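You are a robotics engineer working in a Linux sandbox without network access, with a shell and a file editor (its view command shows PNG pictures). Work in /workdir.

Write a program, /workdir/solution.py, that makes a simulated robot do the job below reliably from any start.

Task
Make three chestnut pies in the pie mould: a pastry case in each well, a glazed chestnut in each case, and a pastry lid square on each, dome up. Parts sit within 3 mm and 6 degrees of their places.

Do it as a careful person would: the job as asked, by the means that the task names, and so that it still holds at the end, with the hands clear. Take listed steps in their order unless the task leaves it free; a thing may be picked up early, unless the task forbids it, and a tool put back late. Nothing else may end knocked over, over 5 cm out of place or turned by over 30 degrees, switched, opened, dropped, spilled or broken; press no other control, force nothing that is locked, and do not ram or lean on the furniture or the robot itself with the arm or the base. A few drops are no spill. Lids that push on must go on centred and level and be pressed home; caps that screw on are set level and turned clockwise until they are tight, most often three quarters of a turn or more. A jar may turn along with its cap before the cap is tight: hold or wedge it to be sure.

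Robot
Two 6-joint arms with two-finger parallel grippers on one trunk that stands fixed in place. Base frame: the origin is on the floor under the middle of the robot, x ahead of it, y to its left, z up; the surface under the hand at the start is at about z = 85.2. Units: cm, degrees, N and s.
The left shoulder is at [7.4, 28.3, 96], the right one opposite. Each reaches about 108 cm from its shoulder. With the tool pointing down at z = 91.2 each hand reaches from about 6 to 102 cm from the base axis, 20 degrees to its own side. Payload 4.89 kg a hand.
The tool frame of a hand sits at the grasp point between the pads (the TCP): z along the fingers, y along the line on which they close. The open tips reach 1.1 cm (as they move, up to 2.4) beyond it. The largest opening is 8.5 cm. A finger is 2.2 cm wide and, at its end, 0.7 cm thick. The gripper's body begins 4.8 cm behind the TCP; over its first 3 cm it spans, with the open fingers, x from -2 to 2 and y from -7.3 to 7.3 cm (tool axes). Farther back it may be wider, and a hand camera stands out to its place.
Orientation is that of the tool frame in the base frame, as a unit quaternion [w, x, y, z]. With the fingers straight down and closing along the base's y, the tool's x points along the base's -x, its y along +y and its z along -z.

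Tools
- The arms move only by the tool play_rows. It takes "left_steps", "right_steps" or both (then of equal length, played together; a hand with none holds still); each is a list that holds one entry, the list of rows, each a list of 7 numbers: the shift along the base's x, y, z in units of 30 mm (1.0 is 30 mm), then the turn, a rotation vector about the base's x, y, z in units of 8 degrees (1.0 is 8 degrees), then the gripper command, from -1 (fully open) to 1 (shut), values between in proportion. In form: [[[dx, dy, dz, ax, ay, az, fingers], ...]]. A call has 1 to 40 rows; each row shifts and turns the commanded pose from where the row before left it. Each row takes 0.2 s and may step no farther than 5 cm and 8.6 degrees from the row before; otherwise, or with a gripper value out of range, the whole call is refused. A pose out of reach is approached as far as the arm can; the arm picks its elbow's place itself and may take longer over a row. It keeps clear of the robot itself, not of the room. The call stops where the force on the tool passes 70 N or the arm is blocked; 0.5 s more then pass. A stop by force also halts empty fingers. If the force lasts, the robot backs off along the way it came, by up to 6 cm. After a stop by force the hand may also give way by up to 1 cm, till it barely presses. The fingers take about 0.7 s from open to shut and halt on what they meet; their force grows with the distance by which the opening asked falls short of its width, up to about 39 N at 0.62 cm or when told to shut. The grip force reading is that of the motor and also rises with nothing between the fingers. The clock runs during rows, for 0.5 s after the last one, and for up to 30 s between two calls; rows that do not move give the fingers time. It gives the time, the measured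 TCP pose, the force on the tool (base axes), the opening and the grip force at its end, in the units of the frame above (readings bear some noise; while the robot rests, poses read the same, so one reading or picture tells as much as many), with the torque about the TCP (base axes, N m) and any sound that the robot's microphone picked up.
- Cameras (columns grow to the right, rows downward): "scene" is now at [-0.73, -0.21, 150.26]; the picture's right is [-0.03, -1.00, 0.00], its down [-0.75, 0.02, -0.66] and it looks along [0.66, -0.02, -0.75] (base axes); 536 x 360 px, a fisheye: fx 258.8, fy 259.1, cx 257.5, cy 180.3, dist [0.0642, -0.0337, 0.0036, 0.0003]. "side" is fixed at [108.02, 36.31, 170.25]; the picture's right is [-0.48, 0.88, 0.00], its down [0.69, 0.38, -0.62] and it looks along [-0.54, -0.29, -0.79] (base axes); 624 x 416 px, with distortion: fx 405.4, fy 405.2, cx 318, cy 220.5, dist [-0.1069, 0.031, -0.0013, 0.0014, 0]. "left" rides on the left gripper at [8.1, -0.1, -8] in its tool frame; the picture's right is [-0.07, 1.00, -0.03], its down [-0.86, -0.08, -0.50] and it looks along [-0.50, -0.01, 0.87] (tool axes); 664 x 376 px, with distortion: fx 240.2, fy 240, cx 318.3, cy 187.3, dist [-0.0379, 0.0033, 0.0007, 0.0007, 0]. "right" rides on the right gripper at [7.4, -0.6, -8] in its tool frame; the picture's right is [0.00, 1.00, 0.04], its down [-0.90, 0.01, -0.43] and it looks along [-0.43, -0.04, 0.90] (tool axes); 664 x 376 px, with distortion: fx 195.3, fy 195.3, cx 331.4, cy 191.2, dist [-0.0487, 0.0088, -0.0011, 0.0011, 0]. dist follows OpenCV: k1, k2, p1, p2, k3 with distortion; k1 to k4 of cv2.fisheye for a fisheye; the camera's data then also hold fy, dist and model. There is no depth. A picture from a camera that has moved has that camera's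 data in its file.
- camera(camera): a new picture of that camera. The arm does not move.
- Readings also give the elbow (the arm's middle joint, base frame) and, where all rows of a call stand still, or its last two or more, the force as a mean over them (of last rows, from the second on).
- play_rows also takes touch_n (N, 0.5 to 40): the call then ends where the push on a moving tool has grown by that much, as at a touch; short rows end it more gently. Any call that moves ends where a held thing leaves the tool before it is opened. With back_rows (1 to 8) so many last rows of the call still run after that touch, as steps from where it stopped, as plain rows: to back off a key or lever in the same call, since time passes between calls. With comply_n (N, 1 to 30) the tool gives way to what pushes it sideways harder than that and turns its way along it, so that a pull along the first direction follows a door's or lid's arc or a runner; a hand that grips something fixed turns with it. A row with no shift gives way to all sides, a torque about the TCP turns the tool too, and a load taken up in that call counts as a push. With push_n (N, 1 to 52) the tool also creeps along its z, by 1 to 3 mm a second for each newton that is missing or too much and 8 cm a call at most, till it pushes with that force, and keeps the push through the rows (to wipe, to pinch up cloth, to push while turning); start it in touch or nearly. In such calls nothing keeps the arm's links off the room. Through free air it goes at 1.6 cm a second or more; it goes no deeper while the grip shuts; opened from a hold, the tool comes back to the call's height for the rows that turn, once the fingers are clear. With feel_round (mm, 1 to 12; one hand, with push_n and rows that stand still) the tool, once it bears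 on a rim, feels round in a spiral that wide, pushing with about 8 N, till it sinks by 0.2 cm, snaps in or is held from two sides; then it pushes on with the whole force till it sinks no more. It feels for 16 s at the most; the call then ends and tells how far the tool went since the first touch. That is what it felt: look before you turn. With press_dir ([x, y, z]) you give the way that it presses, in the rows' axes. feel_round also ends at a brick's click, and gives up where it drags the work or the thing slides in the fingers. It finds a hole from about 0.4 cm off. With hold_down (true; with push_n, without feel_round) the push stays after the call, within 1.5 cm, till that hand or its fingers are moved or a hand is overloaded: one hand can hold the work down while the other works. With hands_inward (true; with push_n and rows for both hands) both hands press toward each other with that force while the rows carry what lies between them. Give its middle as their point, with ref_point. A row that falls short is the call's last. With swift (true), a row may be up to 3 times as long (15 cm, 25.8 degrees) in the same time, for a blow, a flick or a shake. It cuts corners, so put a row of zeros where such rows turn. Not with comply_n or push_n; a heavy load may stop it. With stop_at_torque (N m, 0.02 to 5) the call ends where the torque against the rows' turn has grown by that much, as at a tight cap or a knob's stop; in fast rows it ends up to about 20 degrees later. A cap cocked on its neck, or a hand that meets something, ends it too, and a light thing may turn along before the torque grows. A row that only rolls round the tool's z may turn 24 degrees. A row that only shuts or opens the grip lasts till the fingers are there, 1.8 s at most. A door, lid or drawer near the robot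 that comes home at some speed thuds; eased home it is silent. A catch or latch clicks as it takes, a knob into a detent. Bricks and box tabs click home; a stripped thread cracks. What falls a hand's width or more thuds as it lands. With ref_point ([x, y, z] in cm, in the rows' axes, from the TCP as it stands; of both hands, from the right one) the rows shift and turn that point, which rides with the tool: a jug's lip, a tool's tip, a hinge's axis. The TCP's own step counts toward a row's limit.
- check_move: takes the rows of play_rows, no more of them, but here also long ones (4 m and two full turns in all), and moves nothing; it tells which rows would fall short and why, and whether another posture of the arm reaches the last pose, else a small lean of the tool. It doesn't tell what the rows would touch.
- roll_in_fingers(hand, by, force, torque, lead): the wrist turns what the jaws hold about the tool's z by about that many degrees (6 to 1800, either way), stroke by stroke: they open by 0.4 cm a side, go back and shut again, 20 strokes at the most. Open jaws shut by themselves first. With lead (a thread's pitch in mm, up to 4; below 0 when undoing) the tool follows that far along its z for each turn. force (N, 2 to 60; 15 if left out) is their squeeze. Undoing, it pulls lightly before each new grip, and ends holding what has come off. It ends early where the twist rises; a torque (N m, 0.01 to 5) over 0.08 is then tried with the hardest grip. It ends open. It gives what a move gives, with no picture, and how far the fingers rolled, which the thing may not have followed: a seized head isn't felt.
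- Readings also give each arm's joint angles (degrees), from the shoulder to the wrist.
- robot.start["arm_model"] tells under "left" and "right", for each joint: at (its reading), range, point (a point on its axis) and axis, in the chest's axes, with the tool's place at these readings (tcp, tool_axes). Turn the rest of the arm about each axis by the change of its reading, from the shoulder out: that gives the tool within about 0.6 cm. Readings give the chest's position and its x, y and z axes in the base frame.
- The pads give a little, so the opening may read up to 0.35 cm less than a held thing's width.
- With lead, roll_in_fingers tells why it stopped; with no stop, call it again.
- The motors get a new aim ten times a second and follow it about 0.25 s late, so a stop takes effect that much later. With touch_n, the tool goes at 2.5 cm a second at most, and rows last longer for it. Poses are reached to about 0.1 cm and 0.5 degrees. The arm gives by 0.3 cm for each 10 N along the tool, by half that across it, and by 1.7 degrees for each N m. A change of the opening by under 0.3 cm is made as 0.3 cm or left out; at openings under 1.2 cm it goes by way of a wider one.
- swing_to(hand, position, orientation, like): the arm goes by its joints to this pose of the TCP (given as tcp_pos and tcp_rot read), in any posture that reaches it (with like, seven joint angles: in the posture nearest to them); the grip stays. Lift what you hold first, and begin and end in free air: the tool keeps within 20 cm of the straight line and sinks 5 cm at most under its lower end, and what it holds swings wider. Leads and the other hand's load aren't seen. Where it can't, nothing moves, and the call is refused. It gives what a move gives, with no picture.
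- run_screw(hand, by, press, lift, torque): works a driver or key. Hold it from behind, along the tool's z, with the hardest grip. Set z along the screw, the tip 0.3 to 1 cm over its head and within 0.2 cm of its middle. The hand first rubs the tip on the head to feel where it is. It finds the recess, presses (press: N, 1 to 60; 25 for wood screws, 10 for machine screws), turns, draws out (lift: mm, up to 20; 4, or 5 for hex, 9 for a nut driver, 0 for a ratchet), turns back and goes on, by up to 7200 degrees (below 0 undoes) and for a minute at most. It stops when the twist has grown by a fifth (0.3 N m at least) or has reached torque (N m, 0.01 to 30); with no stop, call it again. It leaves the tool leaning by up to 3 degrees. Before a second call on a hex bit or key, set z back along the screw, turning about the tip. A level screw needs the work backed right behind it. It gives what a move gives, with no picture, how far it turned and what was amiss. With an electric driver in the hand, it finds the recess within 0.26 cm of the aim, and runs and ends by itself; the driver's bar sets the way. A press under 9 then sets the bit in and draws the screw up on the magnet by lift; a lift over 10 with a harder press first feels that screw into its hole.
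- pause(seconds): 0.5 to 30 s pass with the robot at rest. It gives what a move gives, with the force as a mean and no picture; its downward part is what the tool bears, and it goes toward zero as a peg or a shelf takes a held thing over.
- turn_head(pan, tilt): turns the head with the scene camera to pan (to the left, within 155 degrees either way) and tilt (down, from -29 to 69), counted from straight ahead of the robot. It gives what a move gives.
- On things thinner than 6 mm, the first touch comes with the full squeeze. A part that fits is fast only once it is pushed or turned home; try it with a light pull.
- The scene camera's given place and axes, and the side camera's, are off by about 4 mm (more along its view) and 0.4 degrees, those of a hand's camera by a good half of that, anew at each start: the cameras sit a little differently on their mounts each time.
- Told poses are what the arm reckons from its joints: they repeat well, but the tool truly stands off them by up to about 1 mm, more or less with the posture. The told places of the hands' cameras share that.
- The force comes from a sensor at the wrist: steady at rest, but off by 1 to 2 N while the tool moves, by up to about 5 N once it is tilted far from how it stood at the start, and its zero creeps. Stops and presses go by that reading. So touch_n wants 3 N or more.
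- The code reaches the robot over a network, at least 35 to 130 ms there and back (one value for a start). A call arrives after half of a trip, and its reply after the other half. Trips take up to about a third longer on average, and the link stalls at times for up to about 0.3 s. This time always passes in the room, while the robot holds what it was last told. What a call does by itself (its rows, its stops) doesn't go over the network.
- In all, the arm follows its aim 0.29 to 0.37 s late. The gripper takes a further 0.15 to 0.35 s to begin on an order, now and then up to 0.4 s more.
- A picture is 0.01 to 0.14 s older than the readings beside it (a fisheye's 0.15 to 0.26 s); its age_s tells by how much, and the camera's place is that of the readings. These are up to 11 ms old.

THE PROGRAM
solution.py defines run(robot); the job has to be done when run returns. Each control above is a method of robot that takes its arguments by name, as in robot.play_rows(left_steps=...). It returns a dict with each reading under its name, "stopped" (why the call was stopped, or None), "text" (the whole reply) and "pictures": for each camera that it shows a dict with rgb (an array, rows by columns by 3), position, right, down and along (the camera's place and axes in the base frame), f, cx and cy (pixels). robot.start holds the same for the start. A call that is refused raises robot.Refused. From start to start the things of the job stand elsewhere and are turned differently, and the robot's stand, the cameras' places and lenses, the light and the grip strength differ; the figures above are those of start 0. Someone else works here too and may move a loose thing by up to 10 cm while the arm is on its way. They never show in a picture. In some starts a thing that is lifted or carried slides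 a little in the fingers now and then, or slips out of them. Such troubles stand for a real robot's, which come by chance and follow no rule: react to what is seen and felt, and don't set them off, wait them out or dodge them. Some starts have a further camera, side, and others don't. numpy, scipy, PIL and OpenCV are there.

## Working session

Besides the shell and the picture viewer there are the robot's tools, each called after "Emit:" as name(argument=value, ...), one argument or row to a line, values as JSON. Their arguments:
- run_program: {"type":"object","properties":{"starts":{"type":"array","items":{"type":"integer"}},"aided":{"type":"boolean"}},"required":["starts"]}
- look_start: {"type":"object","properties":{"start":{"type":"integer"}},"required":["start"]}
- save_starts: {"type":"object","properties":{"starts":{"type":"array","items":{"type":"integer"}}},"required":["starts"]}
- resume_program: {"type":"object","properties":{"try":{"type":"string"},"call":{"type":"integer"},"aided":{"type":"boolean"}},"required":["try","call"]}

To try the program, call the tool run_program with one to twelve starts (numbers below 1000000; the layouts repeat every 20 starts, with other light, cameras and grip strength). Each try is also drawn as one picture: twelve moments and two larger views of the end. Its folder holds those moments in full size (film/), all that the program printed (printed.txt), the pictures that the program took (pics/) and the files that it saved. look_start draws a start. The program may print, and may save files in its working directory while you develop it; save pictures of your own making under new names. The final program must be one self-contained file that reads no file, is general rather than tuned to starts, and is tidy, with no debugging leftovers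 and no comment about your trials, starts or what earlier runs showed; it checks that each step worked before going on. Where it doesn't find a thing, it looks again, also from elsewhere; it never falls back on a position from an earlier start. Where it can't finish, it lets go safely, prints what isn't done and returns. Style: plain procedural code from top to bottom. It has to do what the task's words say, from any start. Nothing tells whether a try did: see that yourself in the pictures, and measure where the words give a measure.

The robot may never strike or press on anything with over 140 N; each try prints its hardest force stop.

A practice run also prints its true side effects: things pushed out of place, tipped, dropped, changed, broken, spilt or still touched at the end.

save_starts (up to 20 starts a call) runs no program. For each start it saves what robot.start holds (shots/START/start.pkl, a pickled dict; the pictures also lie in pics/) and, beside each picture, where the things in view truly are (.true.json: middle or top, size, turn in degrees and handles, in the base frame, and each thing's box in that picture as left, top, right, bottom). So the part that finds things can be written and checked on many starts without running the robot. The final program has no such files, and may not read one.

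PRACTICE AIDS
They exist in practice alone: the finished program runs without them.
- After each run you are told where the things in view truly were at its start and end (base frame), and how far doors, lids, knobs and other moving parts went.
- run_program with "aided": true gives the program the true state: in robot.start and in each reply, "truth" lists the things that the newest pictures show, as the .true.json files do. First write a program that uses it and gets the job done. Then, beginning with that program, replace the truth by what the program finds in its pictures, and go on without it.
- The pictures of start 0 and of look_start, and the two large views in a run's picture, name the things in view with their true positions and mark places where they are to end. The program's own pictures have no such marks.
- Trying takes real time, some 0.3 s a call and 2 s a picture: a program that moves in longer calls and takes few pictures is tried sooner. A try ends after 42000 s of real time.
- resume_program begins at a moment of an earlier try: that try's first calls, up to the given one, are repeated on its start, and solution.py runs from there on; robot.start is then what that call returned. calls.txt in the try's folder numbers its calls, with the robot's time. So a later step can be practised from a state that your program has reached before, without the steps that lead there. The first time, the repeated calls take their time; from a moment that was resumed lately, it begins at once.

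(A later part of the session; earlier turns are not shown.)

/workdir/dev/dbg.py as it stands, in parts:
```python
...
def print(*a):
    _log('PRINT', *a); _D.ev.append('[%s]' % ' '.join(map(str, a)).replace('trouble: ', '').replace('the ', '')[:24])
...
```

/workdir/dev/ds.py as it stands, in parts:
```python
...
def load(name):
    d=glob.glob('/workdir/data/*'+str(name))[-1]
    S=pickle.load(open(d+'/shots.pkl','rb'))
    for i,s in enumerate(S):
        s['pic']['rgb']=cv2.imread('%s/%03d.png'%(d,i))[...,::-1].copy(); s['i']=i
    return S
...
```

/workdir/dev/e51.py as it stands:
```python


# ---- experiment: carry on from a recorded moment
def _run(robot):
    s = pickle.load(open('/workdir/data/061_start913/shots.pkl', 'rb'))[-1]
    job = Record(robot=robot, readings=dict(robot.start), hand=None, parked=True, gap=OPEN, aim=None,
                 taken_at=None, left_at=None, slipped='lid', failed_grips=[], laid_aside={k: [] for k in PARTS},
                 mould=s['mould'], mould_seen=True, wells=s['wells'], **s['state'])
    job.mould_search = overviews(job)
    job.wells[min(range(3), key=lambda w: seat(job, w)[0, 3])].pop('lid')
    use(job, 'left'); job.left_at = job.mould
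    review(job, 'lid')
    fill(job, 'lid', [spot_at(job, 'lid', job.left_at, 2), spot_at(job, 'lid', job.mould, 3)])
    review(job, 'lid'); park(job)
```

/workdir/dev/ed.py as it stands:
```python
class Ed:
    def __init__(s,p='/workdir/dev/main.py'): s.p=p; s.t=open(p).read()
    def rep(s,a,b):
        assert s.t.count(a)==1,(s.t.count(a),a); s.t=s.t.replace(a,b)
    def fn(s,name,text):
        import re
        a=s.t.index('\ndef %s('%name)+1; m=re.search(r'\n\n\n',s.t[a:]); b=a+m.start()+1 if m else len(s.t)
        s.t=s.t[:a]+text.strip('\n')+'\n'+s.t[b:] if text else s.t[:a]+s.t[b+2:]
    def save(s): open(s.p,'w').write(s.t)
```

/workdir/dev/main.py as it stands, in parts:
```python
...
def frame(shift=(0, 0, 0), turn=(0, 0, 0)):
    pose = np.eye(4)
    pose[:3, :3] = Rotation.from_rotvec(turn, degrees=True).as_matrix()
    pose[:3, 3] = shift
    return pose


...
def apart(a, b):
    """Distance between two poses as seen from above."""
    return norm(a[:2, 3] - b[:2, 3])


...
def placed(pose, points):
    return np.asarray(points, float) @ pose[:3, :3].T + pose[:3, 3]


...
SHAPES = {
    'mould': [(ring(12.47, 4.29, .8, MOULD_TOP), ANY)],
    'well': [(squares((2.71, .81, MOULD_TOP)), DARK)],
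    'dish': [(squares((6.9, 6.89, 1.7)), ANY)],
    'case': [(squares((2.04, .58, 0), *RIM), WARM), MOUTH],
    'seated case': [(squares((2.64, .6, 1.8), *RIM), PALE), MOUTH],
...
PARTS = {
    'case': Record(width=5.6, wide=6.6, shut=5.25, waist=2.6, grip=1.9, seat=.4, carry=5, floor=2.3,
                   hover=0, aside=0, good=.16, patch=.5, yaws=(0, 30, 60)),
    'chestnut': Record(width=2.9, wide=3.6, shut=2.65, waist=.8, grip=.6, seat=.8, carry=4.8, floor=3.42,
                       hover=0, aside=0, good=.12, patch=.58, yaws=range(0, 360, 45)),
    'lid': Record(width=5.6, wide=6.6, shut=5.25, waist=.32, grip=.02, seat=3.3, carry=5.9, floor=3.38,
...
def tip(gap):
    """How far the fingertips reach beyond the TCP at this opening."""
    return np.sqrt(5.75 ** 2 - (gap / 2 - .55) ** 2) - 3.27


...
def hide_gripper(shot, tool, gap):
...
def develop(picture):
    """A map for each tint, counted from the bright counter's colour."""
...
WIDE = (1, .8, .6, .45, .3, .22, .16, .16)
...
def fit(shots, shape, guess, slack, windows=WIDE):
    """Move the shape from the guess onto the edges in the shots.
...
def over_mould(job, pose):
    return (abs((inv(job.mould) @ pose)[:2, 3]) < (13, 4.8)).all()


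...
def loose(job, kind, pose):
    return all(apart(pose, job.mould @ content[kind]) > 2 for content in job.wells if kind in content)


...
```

```bash
cd /workdir && cp dev/main_v10.py solution.py; grep -v -e " track " -e spot_ -e stray -e FOLLOW -e BRING -e SURVEY -e "pic.*survey" -e "pic.*follow" runs/065_start913/log.txt | cut -c1-175 | sed -n 10,100p
```

```text
522   pic 7 inspect
524    inspect ('lid', 2) None 88.22 y-142.1 t6.9> o0.64 i0.44 s1.00 TRUE None
524    check  -> False
525   pic 9 bring
542    survey [65.79 -6.54 90.43] (t0 true t0 d0.1)
542 LAY_ASIDE  lid <65.79 -6.54 89.54 y40.9 t0.2> []
542    plan_lift lift(c-0 <65.78 -6.54 91.75 y-49.1 t0.2> q270 lean0 tilt0 bite0.2)
554    grip 6.60 6.64 0.0 [0.5, -0.9, -0.3] <65.80 -6.55 96.77 y-49.0 t0.3> err [0.04 0.   0.02]
560    STOP stopped in row 11 (left hand): the force on the tool changed by as muc [0.4, -0.4, 1.6] <65.83 -6.56 91.99 y-49.0 t0.3> 6.64 0.1
562    grip 5.25 5.28 1.4 [-0.2, 0.0, 4.1] <65.83 -6.58 92.19 y-49.0 t0.3> err [ 0.05 -0.04  0.44]
570    grip 5.25 5.24 0.0 [1.0, 0.4, 0.3] <48.88 -23.67 95.84 y-39.7 t0.1> err [ 0.02 -0.02 -0.07]
572    grip 4.95 4.92 0.0 [1.2, 0.2, 0.0] <48.88 -23.67 95.84 y-39.7 t0.1> err [ 0.02 -0.02 -0.07]
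575   pic 14 bring
592    survey [70.09 -3.61 89.62] (t2 true t1 d0.1)
592 LAY_ASIDE  lid <70.12 -3.59 88.73 y133.2 t2.1> []
592    plan_lift lift(c0 <70.06 -3.64 90.94 y-46.8 t2.1> q180 lean0 tilt0 bite0.2)
604    grip 6.60 6.64 0.0 [0.6, -0.8, -0.5] <69.91 -3.72 95.93 y-46.8 t2.1> err [-0.01  0.04 -0.01]
608    STOP stopped in row 5 (left hand): the force on the tool changed by as much [-0.1, -0.3, -0.6] <69.98 -3.67 92.38 y-46.8 t1.9> 6.64 0.1
608 PRINT trouble: the fingers met something on the way to a lid
611   pic 19 bring
628    survey [ 62.21 -10.22  89.63] (t0 true t0 d0.1)
628 LAY_ASIDE  lid <62.20 -10.22 88.74 y-49.1 t0.3> []
628    plan_lift lift(c-0 <62.21 -10.21 90.95 y-49.1 t0.3> q0 lean0 tilt0 bite0.2)
640    grip 6.60 6.64 0.0 [0.1, -0.5, -0.3] <62.30 -10.16 95.95 y-49.0 t0.4> err [0.07 0.03 0.  ]
644    STOP stopped in row 5 (left hand): the force on the tool changed by as much [0.9, 0.1, 1.2] <62.28 -10.20 92.60 y-49.0 t0.0> 6.64 0.2
644 PRINT trouble: the fingers met something on the way to a lid
647   pic 24 bring
664    survey [ 62.19 -10.22  89.61] (t0 true t0 d0.1)
664 LAY_ASIDE  lid <62.19 -10.22 88.72 y-48.9 t0.3> []
664    plan_lift lift(c0 <62.20 -10.22 90.93 y41.1 t0.3> q90 lean0 tilt0 bite0.2)
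673    grip 6.60 6.64 0.0 [0.0, -0.4, -0.6] <62.15 -10.21 95.95 y41.2 t0.4> err [-0.07 -0.01  0.02]
680    grip 5.25 5.28 1.4 [0.3, -0.5, 1.0] <62.21 -10.17 90.96 y41.2 t0.6> err [0.01 0.05 0.03]
695    grip 6.60 6.56 0.0 [0.5, 0.5, 0.4] <48.89 -23.69 88.32 y-39.7 t0.1> err [ 0.03 -0.04  0.04]
701   pic 29 bring
718    survey [65.4  -6.78 89.64] (t1 true t0 d0.1)
718 LAY_ASIDE  lid <65.40 -6.79 88.75 y38.6 t0.6> []
718    plan_lift lift(c-0 <65.40 -6.77 90.96 y-51.4 t0.6> q270 lean0 tilt0 bite0.2)
732    grip 6.60 6.64 0.1 [0.7, 0.2, -0.1] <65.44 -6.74 95.98 y-51.3 t0.6> err [ 0.03 -0.03  0.02]
736    STOP stopped in row 8 (left hand): the force on the tool changed by as much [0.6, -0.2, 0.7] <65.36 -6.71 91.85 y-51.3 t0.6> 6.64 0.1
736 PRINT trouble: the fingers met something on the way to a lid
739   pic 34 bring
756    survey [65.37 -6.79 89.65] (t1 true t0 d0.1)
756 LAY_ASIDE  lid <65.37 -6.79 88.76 y38.6 t0.7> []
756    plan_lift lift(c0 <65.38 -6.77 90.97 y38.6 t0.7> q0 lean0 tilt0 bite0.2)
766    grip 6.60 6.64 0.1 [0.3, -0.1, 0.1] <65.40 -6.66 96.00 y38.9 t0.5> err [-0.01  0.06  0.03]
773    grip 5.25 5.28 1.9 [0.5, 0.0, 1.5] <65.36 -6.73 91.05 y38.4 t0.6> err [-0.02  0.04  0.08]
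775    STOP stopped in row 9 (left hand): the held thing left the tool; the comman [1.1, 0.3, -0.9] <65.40 -6.72 96.22 y38.4 t0.6> 5.24 0.0
782    grip 5.25 5.24 0.1 [0.2, -0.1, -0.5] <42.87 -17.22 95.90 y-46.0 t0.3> err [ 0.02  0.   -0.01]
784    grip 4.95 4.92 0.1 [0.5, 0.0, -0.6] <42.87 -17.22 95.90 y-46.0 t0.3> err [ 0.02  0.   -0.01]
787   pic 39 bring
804    survey [69.6  -4.46 89.52] (t22 true t22 d0.1)
804 LAY_ASIDE  lid <69.86 -4.25 88.70 y-51.2 t22.5> []
804    plan_lift lift(c-0 <69.72 -4.37 90.39 y38.8 t2.5> q90 lean20 tilt0 bite0.7)
814    grip 6.60 6.64 0.0 [0.5, -0.3, -0.1] <69.53 -4.51 95.36 y38.7 t2.4> err [-0.03  0.   -0.02]
822    grip 5.25 5.32 3.2 [0.3, -0.3, 1.2] <69.71 -4.35 90.43 y38.7 t2.4> err [-0.01  0.02  0.04]
833    STOP stopped in row 16 (left hand): the force on the tool changed by as muc [0.9, -0.2, -1.0] <43.24 -17.45 91.21 y-30.7 t20.0> 5.32 3.2
834    STOP stopped in row 5 (left hand): the force on the tool changed by as much [0.6, -0.3, -0.7] <43.27 -17.47 90.92 y-30.7 t20.0> 5.32 3.1
836    grip 6.60 6.6 0.1 [0.6, -0.4, -0.4] <43.27 -17.47 90.93 y-30.7 t20.0> err [ 0.01 -0.    2.36]
842   pic 44 bring
859    survey [65.   -6.86 89.65] (t0 true t0 d0.1)
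859 LAY_ASIDE  lid <65.00 -6.86 88.76 y33.8 t0.2> []
859    plan_lift lift(c0 <64.99 -6.86 90.97 y33.8 t0.2> q0 lean0 tilt0 bite0.2)
863    grip 6.60 6.6 0.0 [0.2, -0.4, -0.4] <64.96 -6.82 96.03 y34.0 t0.3> err [-0.02  0.02  0.06]
871    grip 5.25 5.16 2.6 [0.6, -0.5, 3.0] <64.97 -6.83 91.04 y33.5 t0.3> err [-0.02  0.03  0.07]
886    grip 6.60 6.64 0.1 [0.5, -0.3, 0.0] <35.94 -12.62 88.36 y-48.6 t0.3> err [-0.02  0.01  0.02]
893   pic 49 bring
898   pic 51 bring
915    survey [ 42.8  -17.21  89.83] (t0 true t0 d0.1)
915 LAY_ASIDE  lid <42.80 -17.21 88.94 y149.3 t0.2> [B, B]
915    plan_lift lift(c-0 <42.80 -17.21 91.16 y-30.7 t0.2> q180 lean0 tilt0 bite0.2)
927    grip 6.60 6.64 0.1 [0.6, -0.6, 0.4] <42.81 -17.19 96.16 y-30.6 t0.3> err [-0.01  0.02  0.  ]
934    grip 5.25 5.28 1.7 [0.7, -0.5, 1.5] <42.80 -17.23 91.23 y-31.1 t0.2> err [-0.   -0.02  0.07]
952    STOP stopped in row 6 (left hand): the force on the tool changed by as much [0.3, -0.3, 0.8] <82.36 25.54 87.85 y-9.6 t0.3> 5.28 1.2
954    grip 6.60 6.68 0.0 [0.0, -0.4, 0.7] <82.36 25.54 87.85 y-9.6 t0.3> err [ 0.02 -0.04  0.17]
961   pic 56 bring
967   pic 58 bring
973   pic 60 inspect
973    inspect ('chestnut', 1) <-0.08 -0.04 0.80 y-178.5 t0.0>  86.21 y160.0 t0.0> o0.83 i0.83 s1.00 TRUE [ 0.08 -0.06  0.05 -2.21  0.  ]
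973    check  -> True
973 PICK  lid way(left c0 <82.37 25.55 85.40 y-9.6 t0.0> q0 lean0 w1) 
978   pic 61 pick
981    grip 6.60 6.64 0.0 [0.6, -0.6, 0.2] <82.32 25.52 92.01 y-9.4 t0.1> err [-0.05 -0.03 -0.  ]
988    grip 5.25 5.28 1.6 [0.1, 0.1, 1.4] <82.36 25.53 87.58 y-9.4 t0.1> err [ 0.   -0.01  0.03]
988    pick  -> True
988 PLACE  lid way(left c0 <82.37 25.55 85.40 y-9.6 t0.0> q0 lean0 w1)
994   pic 62 place
994    in_hand <-0.10 -0.01 0.03 y0.1 t0.5>  o0.90 i0.94 s0.66 5.28 0.9
1001   pic 64 place
1001    in_hand <-0.09 -0.00 0.03 y0.2 t0.5>  o0.93 i0.94 s0.65 5.28 1.4
1007   pic 66 place
1007    in_hand <-0.10 -0.04 -0.01 y0.1 t0.4>  o0.90 i0.94 s0.66 5.28 1.3
```

```bash
cd /workdir && cat > /tmp/p.py <<'E'
import sys; sys.path.insert(0,'dev')
from ed import Ed
e=Ed()
e.fn('crowding','''
def crowding(hand, gap, outlines):
    """How deep the fingers would reach into the obstacles, open or closing, a margin included."""
    sweep = placed(hand, [(x, side * (gap / 2 + y), tip(gap) - z) for side in (-1, 1) for x in (-1.1, 0, 1.1)
                          for y, z in ((-.7, 0), (.7, 0), (1.4, .7))]).tolist()
    return sum(max([0] + [cv2.pointPolygonTest(outline, (x, y), True) + .3 for x, y, z in sweep if z < top])
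               for outline, top in outlines)
''')
e.rep('''        cost += 60 * max(0, ground''','''        # Along the row of wells, other lids may lie close by without having been made out.
        cost += 8 * abs(take[:3, 1] @ job.mould[:3, 0]) * (kind == 'lid' and over_mould(job, pose))
        cost += 60 * max(0, ground''')
e.save()
E
python3 /tmp/p.py; awk 'length>120' dev/main.py; cat dev/main.py dev/dbg.py dev/e51.py > solution.py
```

```text
(no output)
```

Emit:
resume_program(
  try="055_start913",
  call=304,
  aided=true,
)

```text
start 913: the program ran to its end; ended at 1441 s after 540 calls; force stops 0; side effects: none; picture: runs/066_start913/film.png
truly, at the start (base frame, cm): pie mould middle [65.4, -7.5, 86.6], turned -142.0 degrees; pastry case middle [36.0, -12.7, 87.6], turned 42.0 degrees; glazed chestnut middle [59.0, 5.2, 87.1], turned -149.0 degrees; pastry lid middle [82.8, 7.6, 87.0], turned 46.0 degrees; pastry case middle [82.4, 25.6, 87.0], turned 111.0 degrees; glazed chestnut middle [59.4, 11.7, 87.1], turned 140.0 degrees; pastry lid middle [42.9, -17.3, 87.0], turned 134.0 degrees; pastry case middle [74.7, 10.3, 87.6], turned 130.0 degrees; glazed chestnut middle [56.0, 8.1, 87.1], turned -126.0 degrees; pastry lid middle [48.9, -23.7, 87.0], turned 170.0 degrees; green board middle [41.8, -19.2, 85.8], turned 45.0 degrees; shallow chestnut dish middle [58.7, 7.7, 86.3], turned 46.0 degrees; blue board middle [75.5, 12.7, 85.8], turned 48.0 degrees
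truly, at the end (base frame, cm): pie mould middle [65.4, -7.5, 86.6], turned -142.0 degrees; pastry case middle [72.0, -2.5, 87.4], turned 38.0 degrees; glazed chestnut middle [71.9, -2.4, 87.4], turned -135.0 degrees; pastry lid middle [71.9, -2.6, 89.7], turned -52.0 degrees; pastry case middle [58.9, -12.6, 87.4], turned 38.0 degrees; pastry lid middle [58.9, -12.7, 89.7], turned 128.0 degrees; pastry case middle [65.3, -7.6, 87.4], turned 128.0 degrees; glazed chestnut middle [58.9, -12.5, 87.4], turned -140.0 degrees; pastry lid middle [65.3, -7.6, 89.7], turned 38.0 degrees
truly, parts that move: scale power button slides from 0 (shut) to 2 (open) mm: -0 at the start, -0 to -0 on the way, -0 at the end; scale tare button slides from 0 (shut) to 2 (open) mm: -0 at the start, -0 to -0 on the way, -0 at the end
/ F F !check !check F F !check li S(t0 true t0 d0.1) U(c1 l0 r0) li S(t0 true t0 d0.1) U(c1 l0 r0) li S(none true t0 d3.0) li !check T T T / !check !check !check li S(none true t0 d3.4) li !check T T T / !check !check !check li S(none true t0 d2.8) li !check slip T T T / !check F !check !check li S(t16 true t16 d0.1) U(c4 l5 r0) li li N N N U(c0 l0 r0) slip !check li li li U(c0 l0 r0) !check li li S(t1 true t0 d0.1) U(c-0 l0 r0) li li li li slip [a lid slipped out of fin] / !check li li A /
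OK 0.13 0.15 0.09 | 0.09/y7 0.15 0.06 | 0.13 0.14 0.17 | 134 pics
```

```bash
cd /workdir && cp dev/main_v10.py solution.py; grep -v -e " track " -e spot_mould -e FOLLOW -e "pic.*follow" -e "pic.*inspect" -e "check  ->" runs/066_start913/log.txt | cut -c1-185 | awk '$1>620 && $1<700 || $1>880 && $1<1180' | grep -v -e "grip [12]" | head -120
```

```text
628    grip 6.60 6.56 0.0 [0.6, 0.7, -0.3] <42.84 -17.22 88.38 y-45.8 t0.0> err [-0.01  0.    0.06]
630 BRING  lid [(49 -24 2.00), (43 -17 2.00), (65 -8 3.00)]
634   pic 19 bring
634    spot_parts lid -> [<58.85 -12.57 88.00 y38.6 t1.1> o0.98 i0.17 s1.00, <65.26 -7.49 88.20 y37.5 t3.1> o0.84 i0.15 s1.00]
636   pic 20 strays
636    spot_parts lid -> [<58.85 -12.45 88.43 y39.2 t4.1> o0.94 i0.16 s1.00, <65.19 -7.42 88.54 y37.9 t2.9> o0.83 i0.21 s1.00]
636    stray <68.86 -5.01 87.41 y0.0 t0.0>
636    stray None
636 SURVEY  lid <68.86 -5.01 87.41 y0.0 t0.0> [B, B, B, B, B, B]
638   pic 21 survey
643   pic 22 survey
651   pic 23 survey
651    stray None
651    survey [68.86 -5.01 87.41] (none true t0 d3.0)
651 BRING  lid [(49 -24 2.00), (43 -17 2.00)]
657   pic 24 bring
657    spot_parts lid -> [<42.83 -17.27 86.12 y44.1 t0.6> o0.98 i0.98 s1.00, <48.82 -23.64 86.07 y50.2 t0.5> o0.97 i0.84 s1.00]
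659   pic 25 strays
659    spot_parts lid -> [<42.80 -17.24 86.18 y43.6 t1.7> o0.99 i0.56 s1.00, <48.83 -23.67 86.01 y49.8 t2.8> o0.97 i0.48 s1.00]
659    stray None
663    inspect ('chestnut', 0) None 86.21 y-160.8 t0.0> o0.18 i0.18 s1.00 TRUE [0.08 0.03 0.05 5.8  0.  ]
663 PICK  lid way(left c0 <42.83 -17.27 86.12 y44.1 t0.0> q270 lean0 w0) 
668   pic 27 pick
670    grip 6.60 6.64 0.1 [0.3, -0.4, 0.3] <42.83 -17.27 92.07 y-45.6 t0.3> err [-0.   -0.    0.06]
677    grip 5.25 5.28 1.8 [1.0, -0.4, 1.0] <42.81 -17.29 88.26 y-45.5 t0.6> err [-0.02 -0.02  0.05]
677    pick  -> True
677 PLACE  lid way(left c0 <42.83 -17.27 86.12 y44.1 t0.0> q270 lean0 w0)
683   pic 28 place
683    in_hand <-0.06 -0.02 -0.01 y-0.0 t0.7>  o0.90 i0.95 s0.65 5.28 1.7
686    STOP stopped in row 11 (left hand): the force on the tool changed by as muc [0.6, -0.8, 0.5] <71.47 -2.22 92.39 y-52.0 t0.7> 5.28 1.8
688   pic 29 place
688    in_hand <-0.12 -0.06 0.15 y0.6 t2.4>  o0.88 i0.94 s0.66 5.28 1.9
690    STOP stopped in row 9 (left hand): the force on the tool changed by as much [0.6, -0.6, 1.0] <71.29 -2.03 92.49 y-52.5 t1.6> 5.28 1.7
692   pic 30 place
692    in_hand <-0.07 -0.01 0.12 y0.5 t2.3>  o0.88 i0.92 s0.66 5.28 0.8
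695    STOP stopped in row 10 (left hand): the force on the tool changed by as muc [0.2, -0.1, 0.4] <71.25 -2.06 92.50 y-52.5 t1.6> 5.28 2.1
695 PUT_BACK  lid
885    grip 6.60 6.56 0.0 [0.6, 0.1, 0.3] <42.79 -17.24 88.36 y-46.4 t0.7> err [-0.01 -0.03  0.13]
886    place  -> False
886 REVIEW  lid
891    inspect ('lid', 0) None 88.09 y-142.2 t4.8> o0.61 i0.04 s1.00 TRUE [ 1.63  1.36 -0.1   4.76 16.  ]
896    inspect ('lid', 1) None 88.16 y-52.2 t10.3> o0.87 i0.33 s1.00 TRUE None
898    inspect ('lid', 2) None 88.11 y-141.5 t2.8> o0.97 i0.16 s1.00 TRUE None
898 BRING  lid [(49 -24 1.00), (43 -17 2.00), (65 -7 3.00)]
900   pic 66 bring
900    spot_parts lid -> [<65.29 -7.48 88.19 y38.0 t3.6> o0.86 i0.31 s1.00, <58.91 -12.55 88.07 y38.4 t0.8> o0.97 i0.16 s1.00]
902   pic 67 strays
902    spot_parts lid -> [<58.87 -12.53 88.16 y38.7 t2.7> o0.95 i0.21 s1.00, <65.25 -7.47 88.33 y37.9 t0.7> o0.91 i0.24 s1.00]
902    stray <71.29 -5.73 87.41 y0.0 t0.0>
902    stray None
902 SURVEY  lid <71.29 -5.73 87.41 y0.0 t0.0> [B, B, B, B, B, B]
904   pic 68 survey
909   pic 69 survey
918   pic 70 survey
918    stray <71.37 -6.15 87.41 y0.0 t0.0>
918    stray <71.82 -3.45 88.91 y0.0 t0.0>
918    survey [71.32 -4.5  89.47] (t16 true t16 d0.1)
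918 LAY_ASIDE  lid <71.37 -4.26 88.62 y42.0 t15.9> []
918    plan_lift lift(c4 <71.37 -4.70 90.53 y42.4 t12.3> q0 lean5 tilt0 bite0.5)
927    grip 6.60 6.64 0.0 [0.3, -0.8, -0.1] <71.41 -5.71 95.44 y42.6 t12.3> err [-0.03  0.05  0.02]
935    grip 5.25 5.28 0.9 [0.4, -0.6, 0.2] <71.38 -4.74 90.51 y42.6 t12.3> err [ 0.01 -0.04 -0.02]
950    grip 6.60 6.56 0.0 [0.5, -0.2, -0.3] <74.85 10.25 88.42 y-20.1 t5.0> err [ 0.04 -0.    0.05]
951 BRING  lid [(49 -24 1.00), (43 -17 2.00), (75 10 2.00), (65 -7 3.00)]
955   pic 71 bring
955    spot_parts lid -> [<58.87 -12.54 88.02 y38.6 t0.7> o0.98 i0.25 s1.00, <65.26 -7.47 88.16 y37.8 t1.9> o0.97 i0.19 s1.00]
957   pic 72 strays
957    spot_parts lid -> [<65.23 -7.46 88.29 y37.7 t1.1> o0.98 i0.24 s1.00, <58.85 -12.47 88.29 y39.0 t4.3> o0.98 i0.22 s1.00, <74.00 9.73 87.54 y70.5 t3.9> o0.69 i0.45 s1.00]
957    stray None
957 BRING  lid [(49 -24 1.00), (43 -17 2.00), (75 10 2.00)]
960   pic 73 bring
960    spot_parts lid -> [<74.71 10.33 86.13 y-20.1 t1.1> o0.96 i0.97 s1.00]
962   pic 74 strays
962    spot_parts lid -> [<74.68 10.30 86.18 y-20.2 t0.6> o0.97 i0.69 s1.00]
962    stray None
965    inspect ('chestnut', 0) <-0.14 0.16 0.80 y-6.4 t0.0> 86.21 y-148.2 t0.0> o0.87 i0.87 s1.00 TRUE [-0.08  0.15  0.05  5.81  0.  ]
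965 NUDGE  0 <71.92 -2.46 86.21 y-148.2 t0.0> 90 0.07
984    inspect ('chestnut', 0) <-0.20 0.11 0.80 y10.6 t0.0> 86.21 y-177.2 t0.0> o0.68 i0.68 s1.00 TRUE [-0.06  0.01  0.05  6.82  0.  ]
984 NUDGE  0 <71.95 -2.41 86.21 y-131.2 t0.0> 180 0.09
998    inspect ('chestnut', 0) <0.12 0.08 0.80 y1.2 t0.0> 86.21 y-140.6 t0.0> o0.74 i0.74 s1.00 TRUE [0.22 0.05 0.05 6.79 0.  ]
998 NUDGE  0 <71.67 -2.57 86.21 y-140.6 t0.0> 0 0.23
1011    inspect ('chestnut', 0) <-0.09 0.04 0.80 y1.5 t0.0> 86.21 y-140.3 t0.0> o0.79 i0.79 s1.00 TRUE [-0.06  0.01  0.05  6.82  0.  ]
1011 PICK  lid way(left c0 <74.71 10.33 86.13 y-20.1 t0.0> q0 lean0 w0) 
1014   pic 79 pick
1017    grip 6.60 6.6 0.0 [0.2, 0.0, 0.5] <74.75 10.30 92.05 y-20.3 t0.4> err [ 0.04 -0.03  0.04]
1023    grip 5.25 5.16 2.3 [0.2, -0.5, 1.5] <74.68 10.37 88.23 y-20.3 t0.3> err [-0.02  0.05  0.01]
1023    pick  -> True
1023 PLACE  lid way(left c0 <74.71 10.33 86.13 y-20.1 t0.0> q0 lean0 w0)
1027   pic 80 place
1027    in_hand <-0.02 0.01 -0.04 y0.1 t0.6>  o0.90 i0.94 s0.66 5.16 2.2
1036    grip 6.60 6.64 0.1 [0.4, -0.3, 0.2] <71.94 -2.49 91.13 y-52.1 t0.7> err [ 0.01  0.03 -0.01]
1037    place  -> True
1039    inspect ('lid', 0) <-0.12 0.23 3.30 y89.8 t0.0>  88.91 y-51.9 t0.6> o0.93 i0.96 s1.00 TRUE [-0.02  0.23  0.   -0.16  0.  ]
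1039 LAY_ASIDE  lid <71.97 -2.59 88.71 y-52.1 t0.0> []
1039    plan_lift lift(c0 <71.97 -2.59 90.92 y37.9 t0.0> q90 lean0 tilt0 bite0.2)
1046    grip 6.60 6.64 0.2 [0.0, -0.6, -0.4] <71.99 -2.63 95.87 y37.8 t0.1> err [ 0.02 -0.04 -0.05]
1053    grip 5.25 5.28 2.1 [0.6, -0.3, 1.6] <71.98 -2.60 91.01 y37.8 t0.1> err [ 0.01 -0.01  0.09]
1060    STOP stopped in row 19 (left hand): the held thing left the tool; the comma [0.6, -1.1, 0.0] <82.24 25.48 95.91 y-9.2 t0.3> 5.24 0.0
1062    grip 5.25 5.24 0.1 [0.4, -1.0, 0.2] <82.29 25.53 95.91 y-9.6 t0.3> err [-0.05 -0.05 -0.  ]
1065    grip 4.95 4.92 0.1 [0.8, -1.1, 0.2] <82.29 25.53 95.91 y-9.6 t0.3> err [-0.05 -0.05 -0.  ]
1065 BRING  lid [(49 -24 1.00), (43 -17 2.00), (81 22 2.00), (65 -8 3.00)]
1068   pic 82 bring
1068    spot_parts lid -> [<65.28 -7.53 88.12 y37.5 t2.7> o0.96 i0.27 s1.00, <58.85 -12.61 87.99 y38.9 t2.6> o0.97 i0.22 s1.00]
1070   pic 83 strays
1070    spot_parts lid -> [<65.21 -7.47 88.34 y38.0 t2.3> o0.98 i0.25 s1.00, <58.84 -12.48 88.30 y38.5 t1.2> o0.98 i0.15 s1.00]
1070    stray None
1070 BRING  lid [(49 -24 1.00), (43 -17 2.00), (81 22 2.00)]
1074   pic 84 bring
1074    spot_parts lid -> [<42.75 -17.18 86.19 y43.8 t0.5> o0.98 i0.98 s1.00, <48.85 -23.63 86.05 y50.3 t0.8> o0.97 i0.80 s1.00]
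1076   pic 85 strays
1076    spot_parts lid -> [<42.74 -17.25 86.09 y43.5 t1.2> o0.98 i0.63 s1.00, <48.84 -23.69 86.00 y49.6 t2.8> o0.98 i0.43 s1.00]
1076    stray None
1079    inspect ('chestnut', 1) <-0.06 -0.05 0.80 y178.0 t0.0>  86.21 y157.6 t0.0> o0.79 i0.79 s1.00 TRUE [ 0.02 -0.14  0.05 -3.21  0.  ]
1079 PICK  lid way(left c0 <42.75 -17.18 86.19 y43.8 t0.0> q270 lean0 w1) 
1083   pic 87 pick
1086    grip 6.60 6.64 0.1 [0.5, -0.5, 0.5] <42.74 -17.19 92.02 y-46.1 t0.0> err [-0.01 -0.01  0.01]
1093    grip 5.25 5.28 1.3 [0.8, -0.5, 0.7] <42.71 -17.18 88.21 y-46.1 t0.0> err [-0.03  0.01 -0.  ]
1093    pick  -> True
1093 PLACE  lid way(left c0 <42.75 -17.18 86.19 y43.8 t0.0> q270 lean0 w1)
1098   pic 88 place
1098    in_hand <0.02 0.01 -0.01 y0.1 t0.6>  o0.92 i0.95 s0.65 5.28 1.2
```

```bash
cd /workdir && cat > dev/t63.py <<'E'
import sys,time; sys.path.insert(0,'dev')
import glob,pickle,cv2,numpy as np, ds
from main import *
np.set_printoptions(precision=1,suppress=True,linewidth=200)
for d in sorted(g for p in sys.argv[1:] for g in glob.glob('data/%s*'%p)):
    S=pickle.load(open(d+'/shots.pkl','rb'))
    for i,s in enumerate(S):
        if s['tag']!='bring' or min(map(len,s['wells']))<2 or not s['truth']: continue
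        job=Record(mould=s['mould'],wells=s['wells'])
        if apart(s['tool'],job.mould)>12: continue
        s['pic']['rgb']=cv2.imread('%s/%03d.png'%(d,i))[...,::-1].copy()
        shot=develop(s['pic']); shot.eye=shot.eye@s['mount']; hide_gripper(shot,s['tool'],s['gap']); t0=time.time()
        fits=[fit([shot],SHAPES['lid'],job.mould@frame((x,y,3.3),(0,0,yaw)),(1,1,.4,8,8,20),WIDE[2:]) for x,y,yaw in product(np.arange(-11,12),range(-2,3),PARTS['lid'].yaws)]
        out=[]
        for f in sorted(fits,key=lambda f:-f.inner):
            if loose(job,'lid',f.pose) and all(apart(f.pose,o.pose)>1 for o in out): out.append(f)
        T=[t for t in s['truth'] if t['name'].endswith('lid') and over_mould(job,frame(t['centre'])) and loose(job,'lid',frame(t['centre']))]
        print(d[5:],i,'%.0fs'%(time.time()-t0),'true',*[str(placed(inv(job.mould),t['centre']))+'t%d'%t['tilt'] for t in T],'|',*['o%.2f i%.2f d%.1f;'%(f.outer,f.inner,min([norm(placed(f.pose,(0,0,.9))-t['centre']) for t in T],default=9)) for f in out[:len(T)+1]],flush=True)
E
(python3 dev/t63.py 064 065 > /tmp/a.txt &  python3 dev/t63.py 066 053 043 044 > /tmp/b.txt; wait); cat /tmp/a.txt /tmp/b.txt
```

```text
064_start913 8 5s true [-0.9 -0.4  5.1]t0 [-6.2 -0.1  4.3]t0 [4.  0.2 4.3]t0 | o0.39 i0.98 d0.1; o0.40 i0.97 d0.2; o0.45 i0.96 d0.2; o0.05 i0.46 d4.6;
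064_start913 18 5s true [-0.9 -0.4  5.1]t0 [-6.3 -0.1  4.3]t0 [4.  0.2 4.3]t0 | o0.40 i0.98 d0.2; o0.41 i0.97 d0.1; o0.45 i0.95 d0.2; o0.04 i0.47 d2.3;
064_start913 27 5s true [-0.9 -0.4  5.1]t0 [-6.3 -0.1  4.3]t0 [4.  0.2 4.3]t0 | o0.37 i0.98 d0.1; o0.41 i0.97 d0.1; o0.45 i0.96 d0.1; o0.06 i0.43 d2.3;
064_start913 35 5s true [-0.9 -0.4  5.1]t0 [-6.3 -0.1  4.3]t0 [4.  0.2 4.3]t0 | o0.37 i0.98 d0.2; o0.41 i0.97 d0.1; o0.46 i0.96 d0.2; o0.11 i0.52 d3.3;
064_start913 43 5s true [-0.6 -0.6  4.3]t0 [-5.3  0.2  4.3]t24 | o0.30 i0.97 d0.1; o0.20 i0.91 d0.3; o0.09 i0.54 d7.7;
064_start913 53 5s true [-0.6 -0.5  4.3]t0 [-5.3  0.3  4.3]t24 | o0.30 i0.98 d0.1; o0.21 i0.85 d0.3; o0.00 i0.50 d2.1;
064_start913 58 5s true [-0.2 -0.6  4.3]t0 | o0.56 i0.97 d0.1; o0.11 i0.51 d5.2;
064_start913 75 6s true | o0.09 i0.51 d9.0;
064_start913 80 6s true | o0.12 i0.45 d9.0;
064_start913 94 6s true | o0.18 i0.46 d9.0;
065_start913 9 6s true [-0.9 -0.4  5.1]t0 [-6.2 -0.1  4.3]t0 [4.  0.2 4.3]t0 | o0.39 i0.98 d0.1; o0.41 i0.96 d0.1; o0.45 i0.95 d0.2; o0.05 i0.52 d2.3;
065_start913 14 5s true [-1.1 -0.4  5.1]t0 [-6.1 -0.1  4.3]t1 [3.9 0.2 4.3]t0 | o0.38 i0.98 d0.1; o0.40 i0.98 d0.2; o0.42 i0.95 d0.2; o0.05 i0.43 d2.0;
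065_start913 19 5s true [-0.9 -0.4  4.7]t11 [-5.4  0.2  4.4]t28 [4.1 0.2 4.3]t0 | o0.37 i0.97 d0.1; o0.37 i0.96 d0.1; o0.20 i0.83 d0.4; o0.09 i0.46 d2.1;
065_start913 24 5s true [-0.9 -0.4  4.7]t11 [-5.4  0.2  4.4]t27 [4.1 0.2 4.3]t0 | o0.39 i0.97 d0.1; o0.38 i0.95 d0.1; o0.19 i0.90 d0.4; o0.05 i0.46 d2.9;
065_start913 29 5s true [-0.6 -0.5  4.3]t0 [-5.3  0.2  4.3]t24 | o0.22 i0.90 d0.4; o0.12 i0.52 d5.6; o0.08 i0.49 d7.8;
065_start913 34 6s true [-0.5 -0.5  4.3]t0 [-5.2  0.3  4.2]t23 | o0.23 i0.90 d0.3; o0.29 i0.73 d0.1; o0.11 i0.55 d7.7;
065_start913 39 5s true [-0.5 -0.4  4.3]t0 [-5.2  0.3  4.2]t22 | o0.22 i0.89 d0.3; o0.10 i0.53 d7.7; o0.11 i0.52 d5.6;
065_start913 44 5s true [-0.2 -0.6  4.3]t0 | o0.62 i0.98 d0.2; o0.09 i0.53 d7.4;
065_start913 49 5s true | o0.08 i0.50 d9.0;
065_start913 56 5s true | o0.09 i0.53 d9.0;
065_start913 71 5s true | o0.10 i0.52 d9.0;
065_start913 86 5s true | o0.11 i0.54 d9.0;
065_start913 101 5s true | o0.14 i0.52 d9.0;
065_start913 105 6s true | o0.04 i0.57 d9.0;
065_start913 118 5s true | o0.10 i0.57 d9.0;
065_start913 126 5s true [-8.4  0.1  3.1]t31 | o0.08 i0.55 d15.6; o0.11 i0.49 d15.6;
065_start913 128 6s true [-8.4  0.1  3.1]t31 | o0.07 i0.61 d18.2; o0.11 i0.45 d8.4;
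065_start913 130 5s true [-8.4  0.1  3.1]t31 | o0.09 i0.56 d1.5; o0.09 i0.51 d16.4;
065_start913 140 5s true [-8.4  0.1  3.1]t31 | o0.15 i0.56 d13.4; o0.10 i0.47 d15.6;
065_start913 155 5s true [-8.4 -0.   3.1]t31 | o0.12 i0.57 d15.6; o0.13 i0.50 d13.4;
065_start913 170 6s true [-8.4  0.   3.1]t31 | o0.13 i0.52 d13.4; o0.06 i0.47 d15.6;
043_start412 97 6s true | o0.05 i0.45 d9.0;
043_start417 135 5s true [-6.3 -1.1  4.1]t16 | o0.24 i0.96 d0.1; o0.01 i0.48 d13.6;
043_start417 146 5s true [-6.6 -1.2  4.1]t16 | o0.18 i0.92 d0.2; o0.01 i0.46 d4.6;
043_start417 151 5s true [-6.6 -1.2  4.1]t16 | o0.26 i0.50 d16.5; o0.01 i0.49 d5.6;
043_start417 156 5s true [-6.6 -1.2  4.1]t16 | o0.16 i0.81 d0.3; o0.14 i0.52 d1.6;
043_start417 184 6s true [-6.6 -1.2  4.1]t16 | o0.44 i0.93 d0.2; o0.01 i0.52 d1.3;
043_start417 189 6s true [-6.6 -1.2  4.1]t16 | o0.03 i0.49 d3.2; o0.02 i0.46 d2.8;
043_start417 194 5s true [-6.6 -1.2  4.1]t16 | o0.07 i0.47 d11.8; o0.05 i0.46 d16.4;
043_start419 78 6s true | o0.00 i0.49 d9.0;
043_start419 97 6s true | o0.00 i0.70 d9.0;
044_start417 0 5s true [-6.3 -1.   4.1]t16 | o0.42 i0.97 d0.1; o0.00 i0.49 d13.3;
044_start417 7 5s true | o0.50 i0.66 d9.0;
053_start703 63 5s true | o0.02 i0.46 d9.0;
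053_start707 53 5s true | o0.11 i0.45 d9.0;
053_start707 59 5s true | o0.00 i0.42 d9.0;
053_start713 47 5s true [-2.5  2.3  4. ]t14 | o0.05 i0.54 d4.4; o0.06 i0.51 d2.4;
066_start913 9 6s true [-0.9 -0.4  5.1]t0 [-6.2 -0.1  4.3]t0 [4.  0.2 4.3]t0 | o0.39 i0.98 d0.1; o0.40 i0.97 d0.2; o0.44 i0.96 d0.1; o0.06 i0.48 d2.3;
066_start913 14 6s true [-6.2 -0.1  4.3]t0 [4.  0.2 4.3]t0 | o0.39 i0.98 d0.1; o0.70 i0.96 d0.2; o0.05 i0.41 d4.5;
066_start913 19 5s true [-6.2 -0.1  4.3]t0 | o0.69 i0.96 d0.1; o0.13 i0.49 d7.1;
066_start913 34 5s true [-6.4  0.3  4.3]t0 | o0.54 i0.95 d0.1; o0.07 i0.53 d13.6;
066_start913 49 5s true [-6.4  0.7  4.3]t0 | o0.52 i0.94 d0.0; o0.10 i0.50 d13.8;
066_start913 66 5s true [-6.6  1.4  4.2]t16 | o0.11 i0.52 d14.1; o0.13 i0.50 d11.8;
066_start913 71 5s true | o0.08 i0.50 d9.0;
066_start913 82 5s true | o0.08 i0.50 d9.0;
066_start913 96 5s true | o0.13 i0.48 d9.0;
066_start913 103 5s true | o0.07 i0.46 d9.0;
066_start913 121 5s true | o0.07 i0.48 d9.0;
```

```bash
cd /workdir && ls && ls dev | head -150 && wc -l dev/main.py solution.py && ls runs | tail -20
```

```text
data
dev
pics
runs
shots
solution.py
start0
v
aid.py
base.py
cam.py
chk.py
col.py
dbg.py
dent.py
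ds.py
e1.py
e10.py
e11.py
e2.py
e3.py
e4.py
e40.py
e41.py
e42.py
e43.py
e44.py
e5.py
e50.py
e51.py
e6.py
e7.py
e8.py
e9.py
ed.py
ev.py
ev2.py
faults.py
main.py
main_v1.py
main_v10.py
main_v11.py
main_v2.py
main_v3.py
main_v4.py
main_v5.py
main_v6.py
main_v7.py
main_v8.py
main_v9.py
mk.sh
mkf.sh
mkres.sh
old
opt.py
p11.py
probe.py
probe2.py
probe3.py
reach.py
res.py
shape.json
shape_0.0.json
shape_0.7.json
shape_0.85.json
shape_1.0.json
shape_2.0.json
shape_3.0.json
shape_old.json
sheet.py
sheet2.py
shp.py
t1.py
t10.py
t11.py
t12.py
t13.py
t14.py
t15.py
t16.py
t17.py
t18.py
t19.py
t2.py
t20.py
t21.py
t22.py
t23.py
t24.py
t25.py
t26.py
t27.py
t28.py
t29.py
t3.py
t30.py
t31.py
t32.py
t33.py
t34.py
t35.py
t36.py
t37.py
t38.py
t39.py
t4.py
t40.py
t41.py
t42.py
t43.py
t44.py
t45.py
t46.py
t47.py
t48.py
t49.py
t5.py
t50.py
t51.py
t52.py
t53.py
t54.py
t55.py
t56.py
t57.py
t58.py
t59.py
t6.py
t60.py
t61.py
t62.py
t63.py
t7.py
t8.py
t9.py
vis.py
  1232 dev/main.py
  1199 solution.py
  2431 total
055_start905
055_start907
055_start909
055_start911
055_start913
055_start915
055_start916
056_start916
057_start916
058_start916
059_start916
060_start916
061_start900
061_start913
061_start916
062_start916
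063_start916
064_start913
065_start913
066_start913
```

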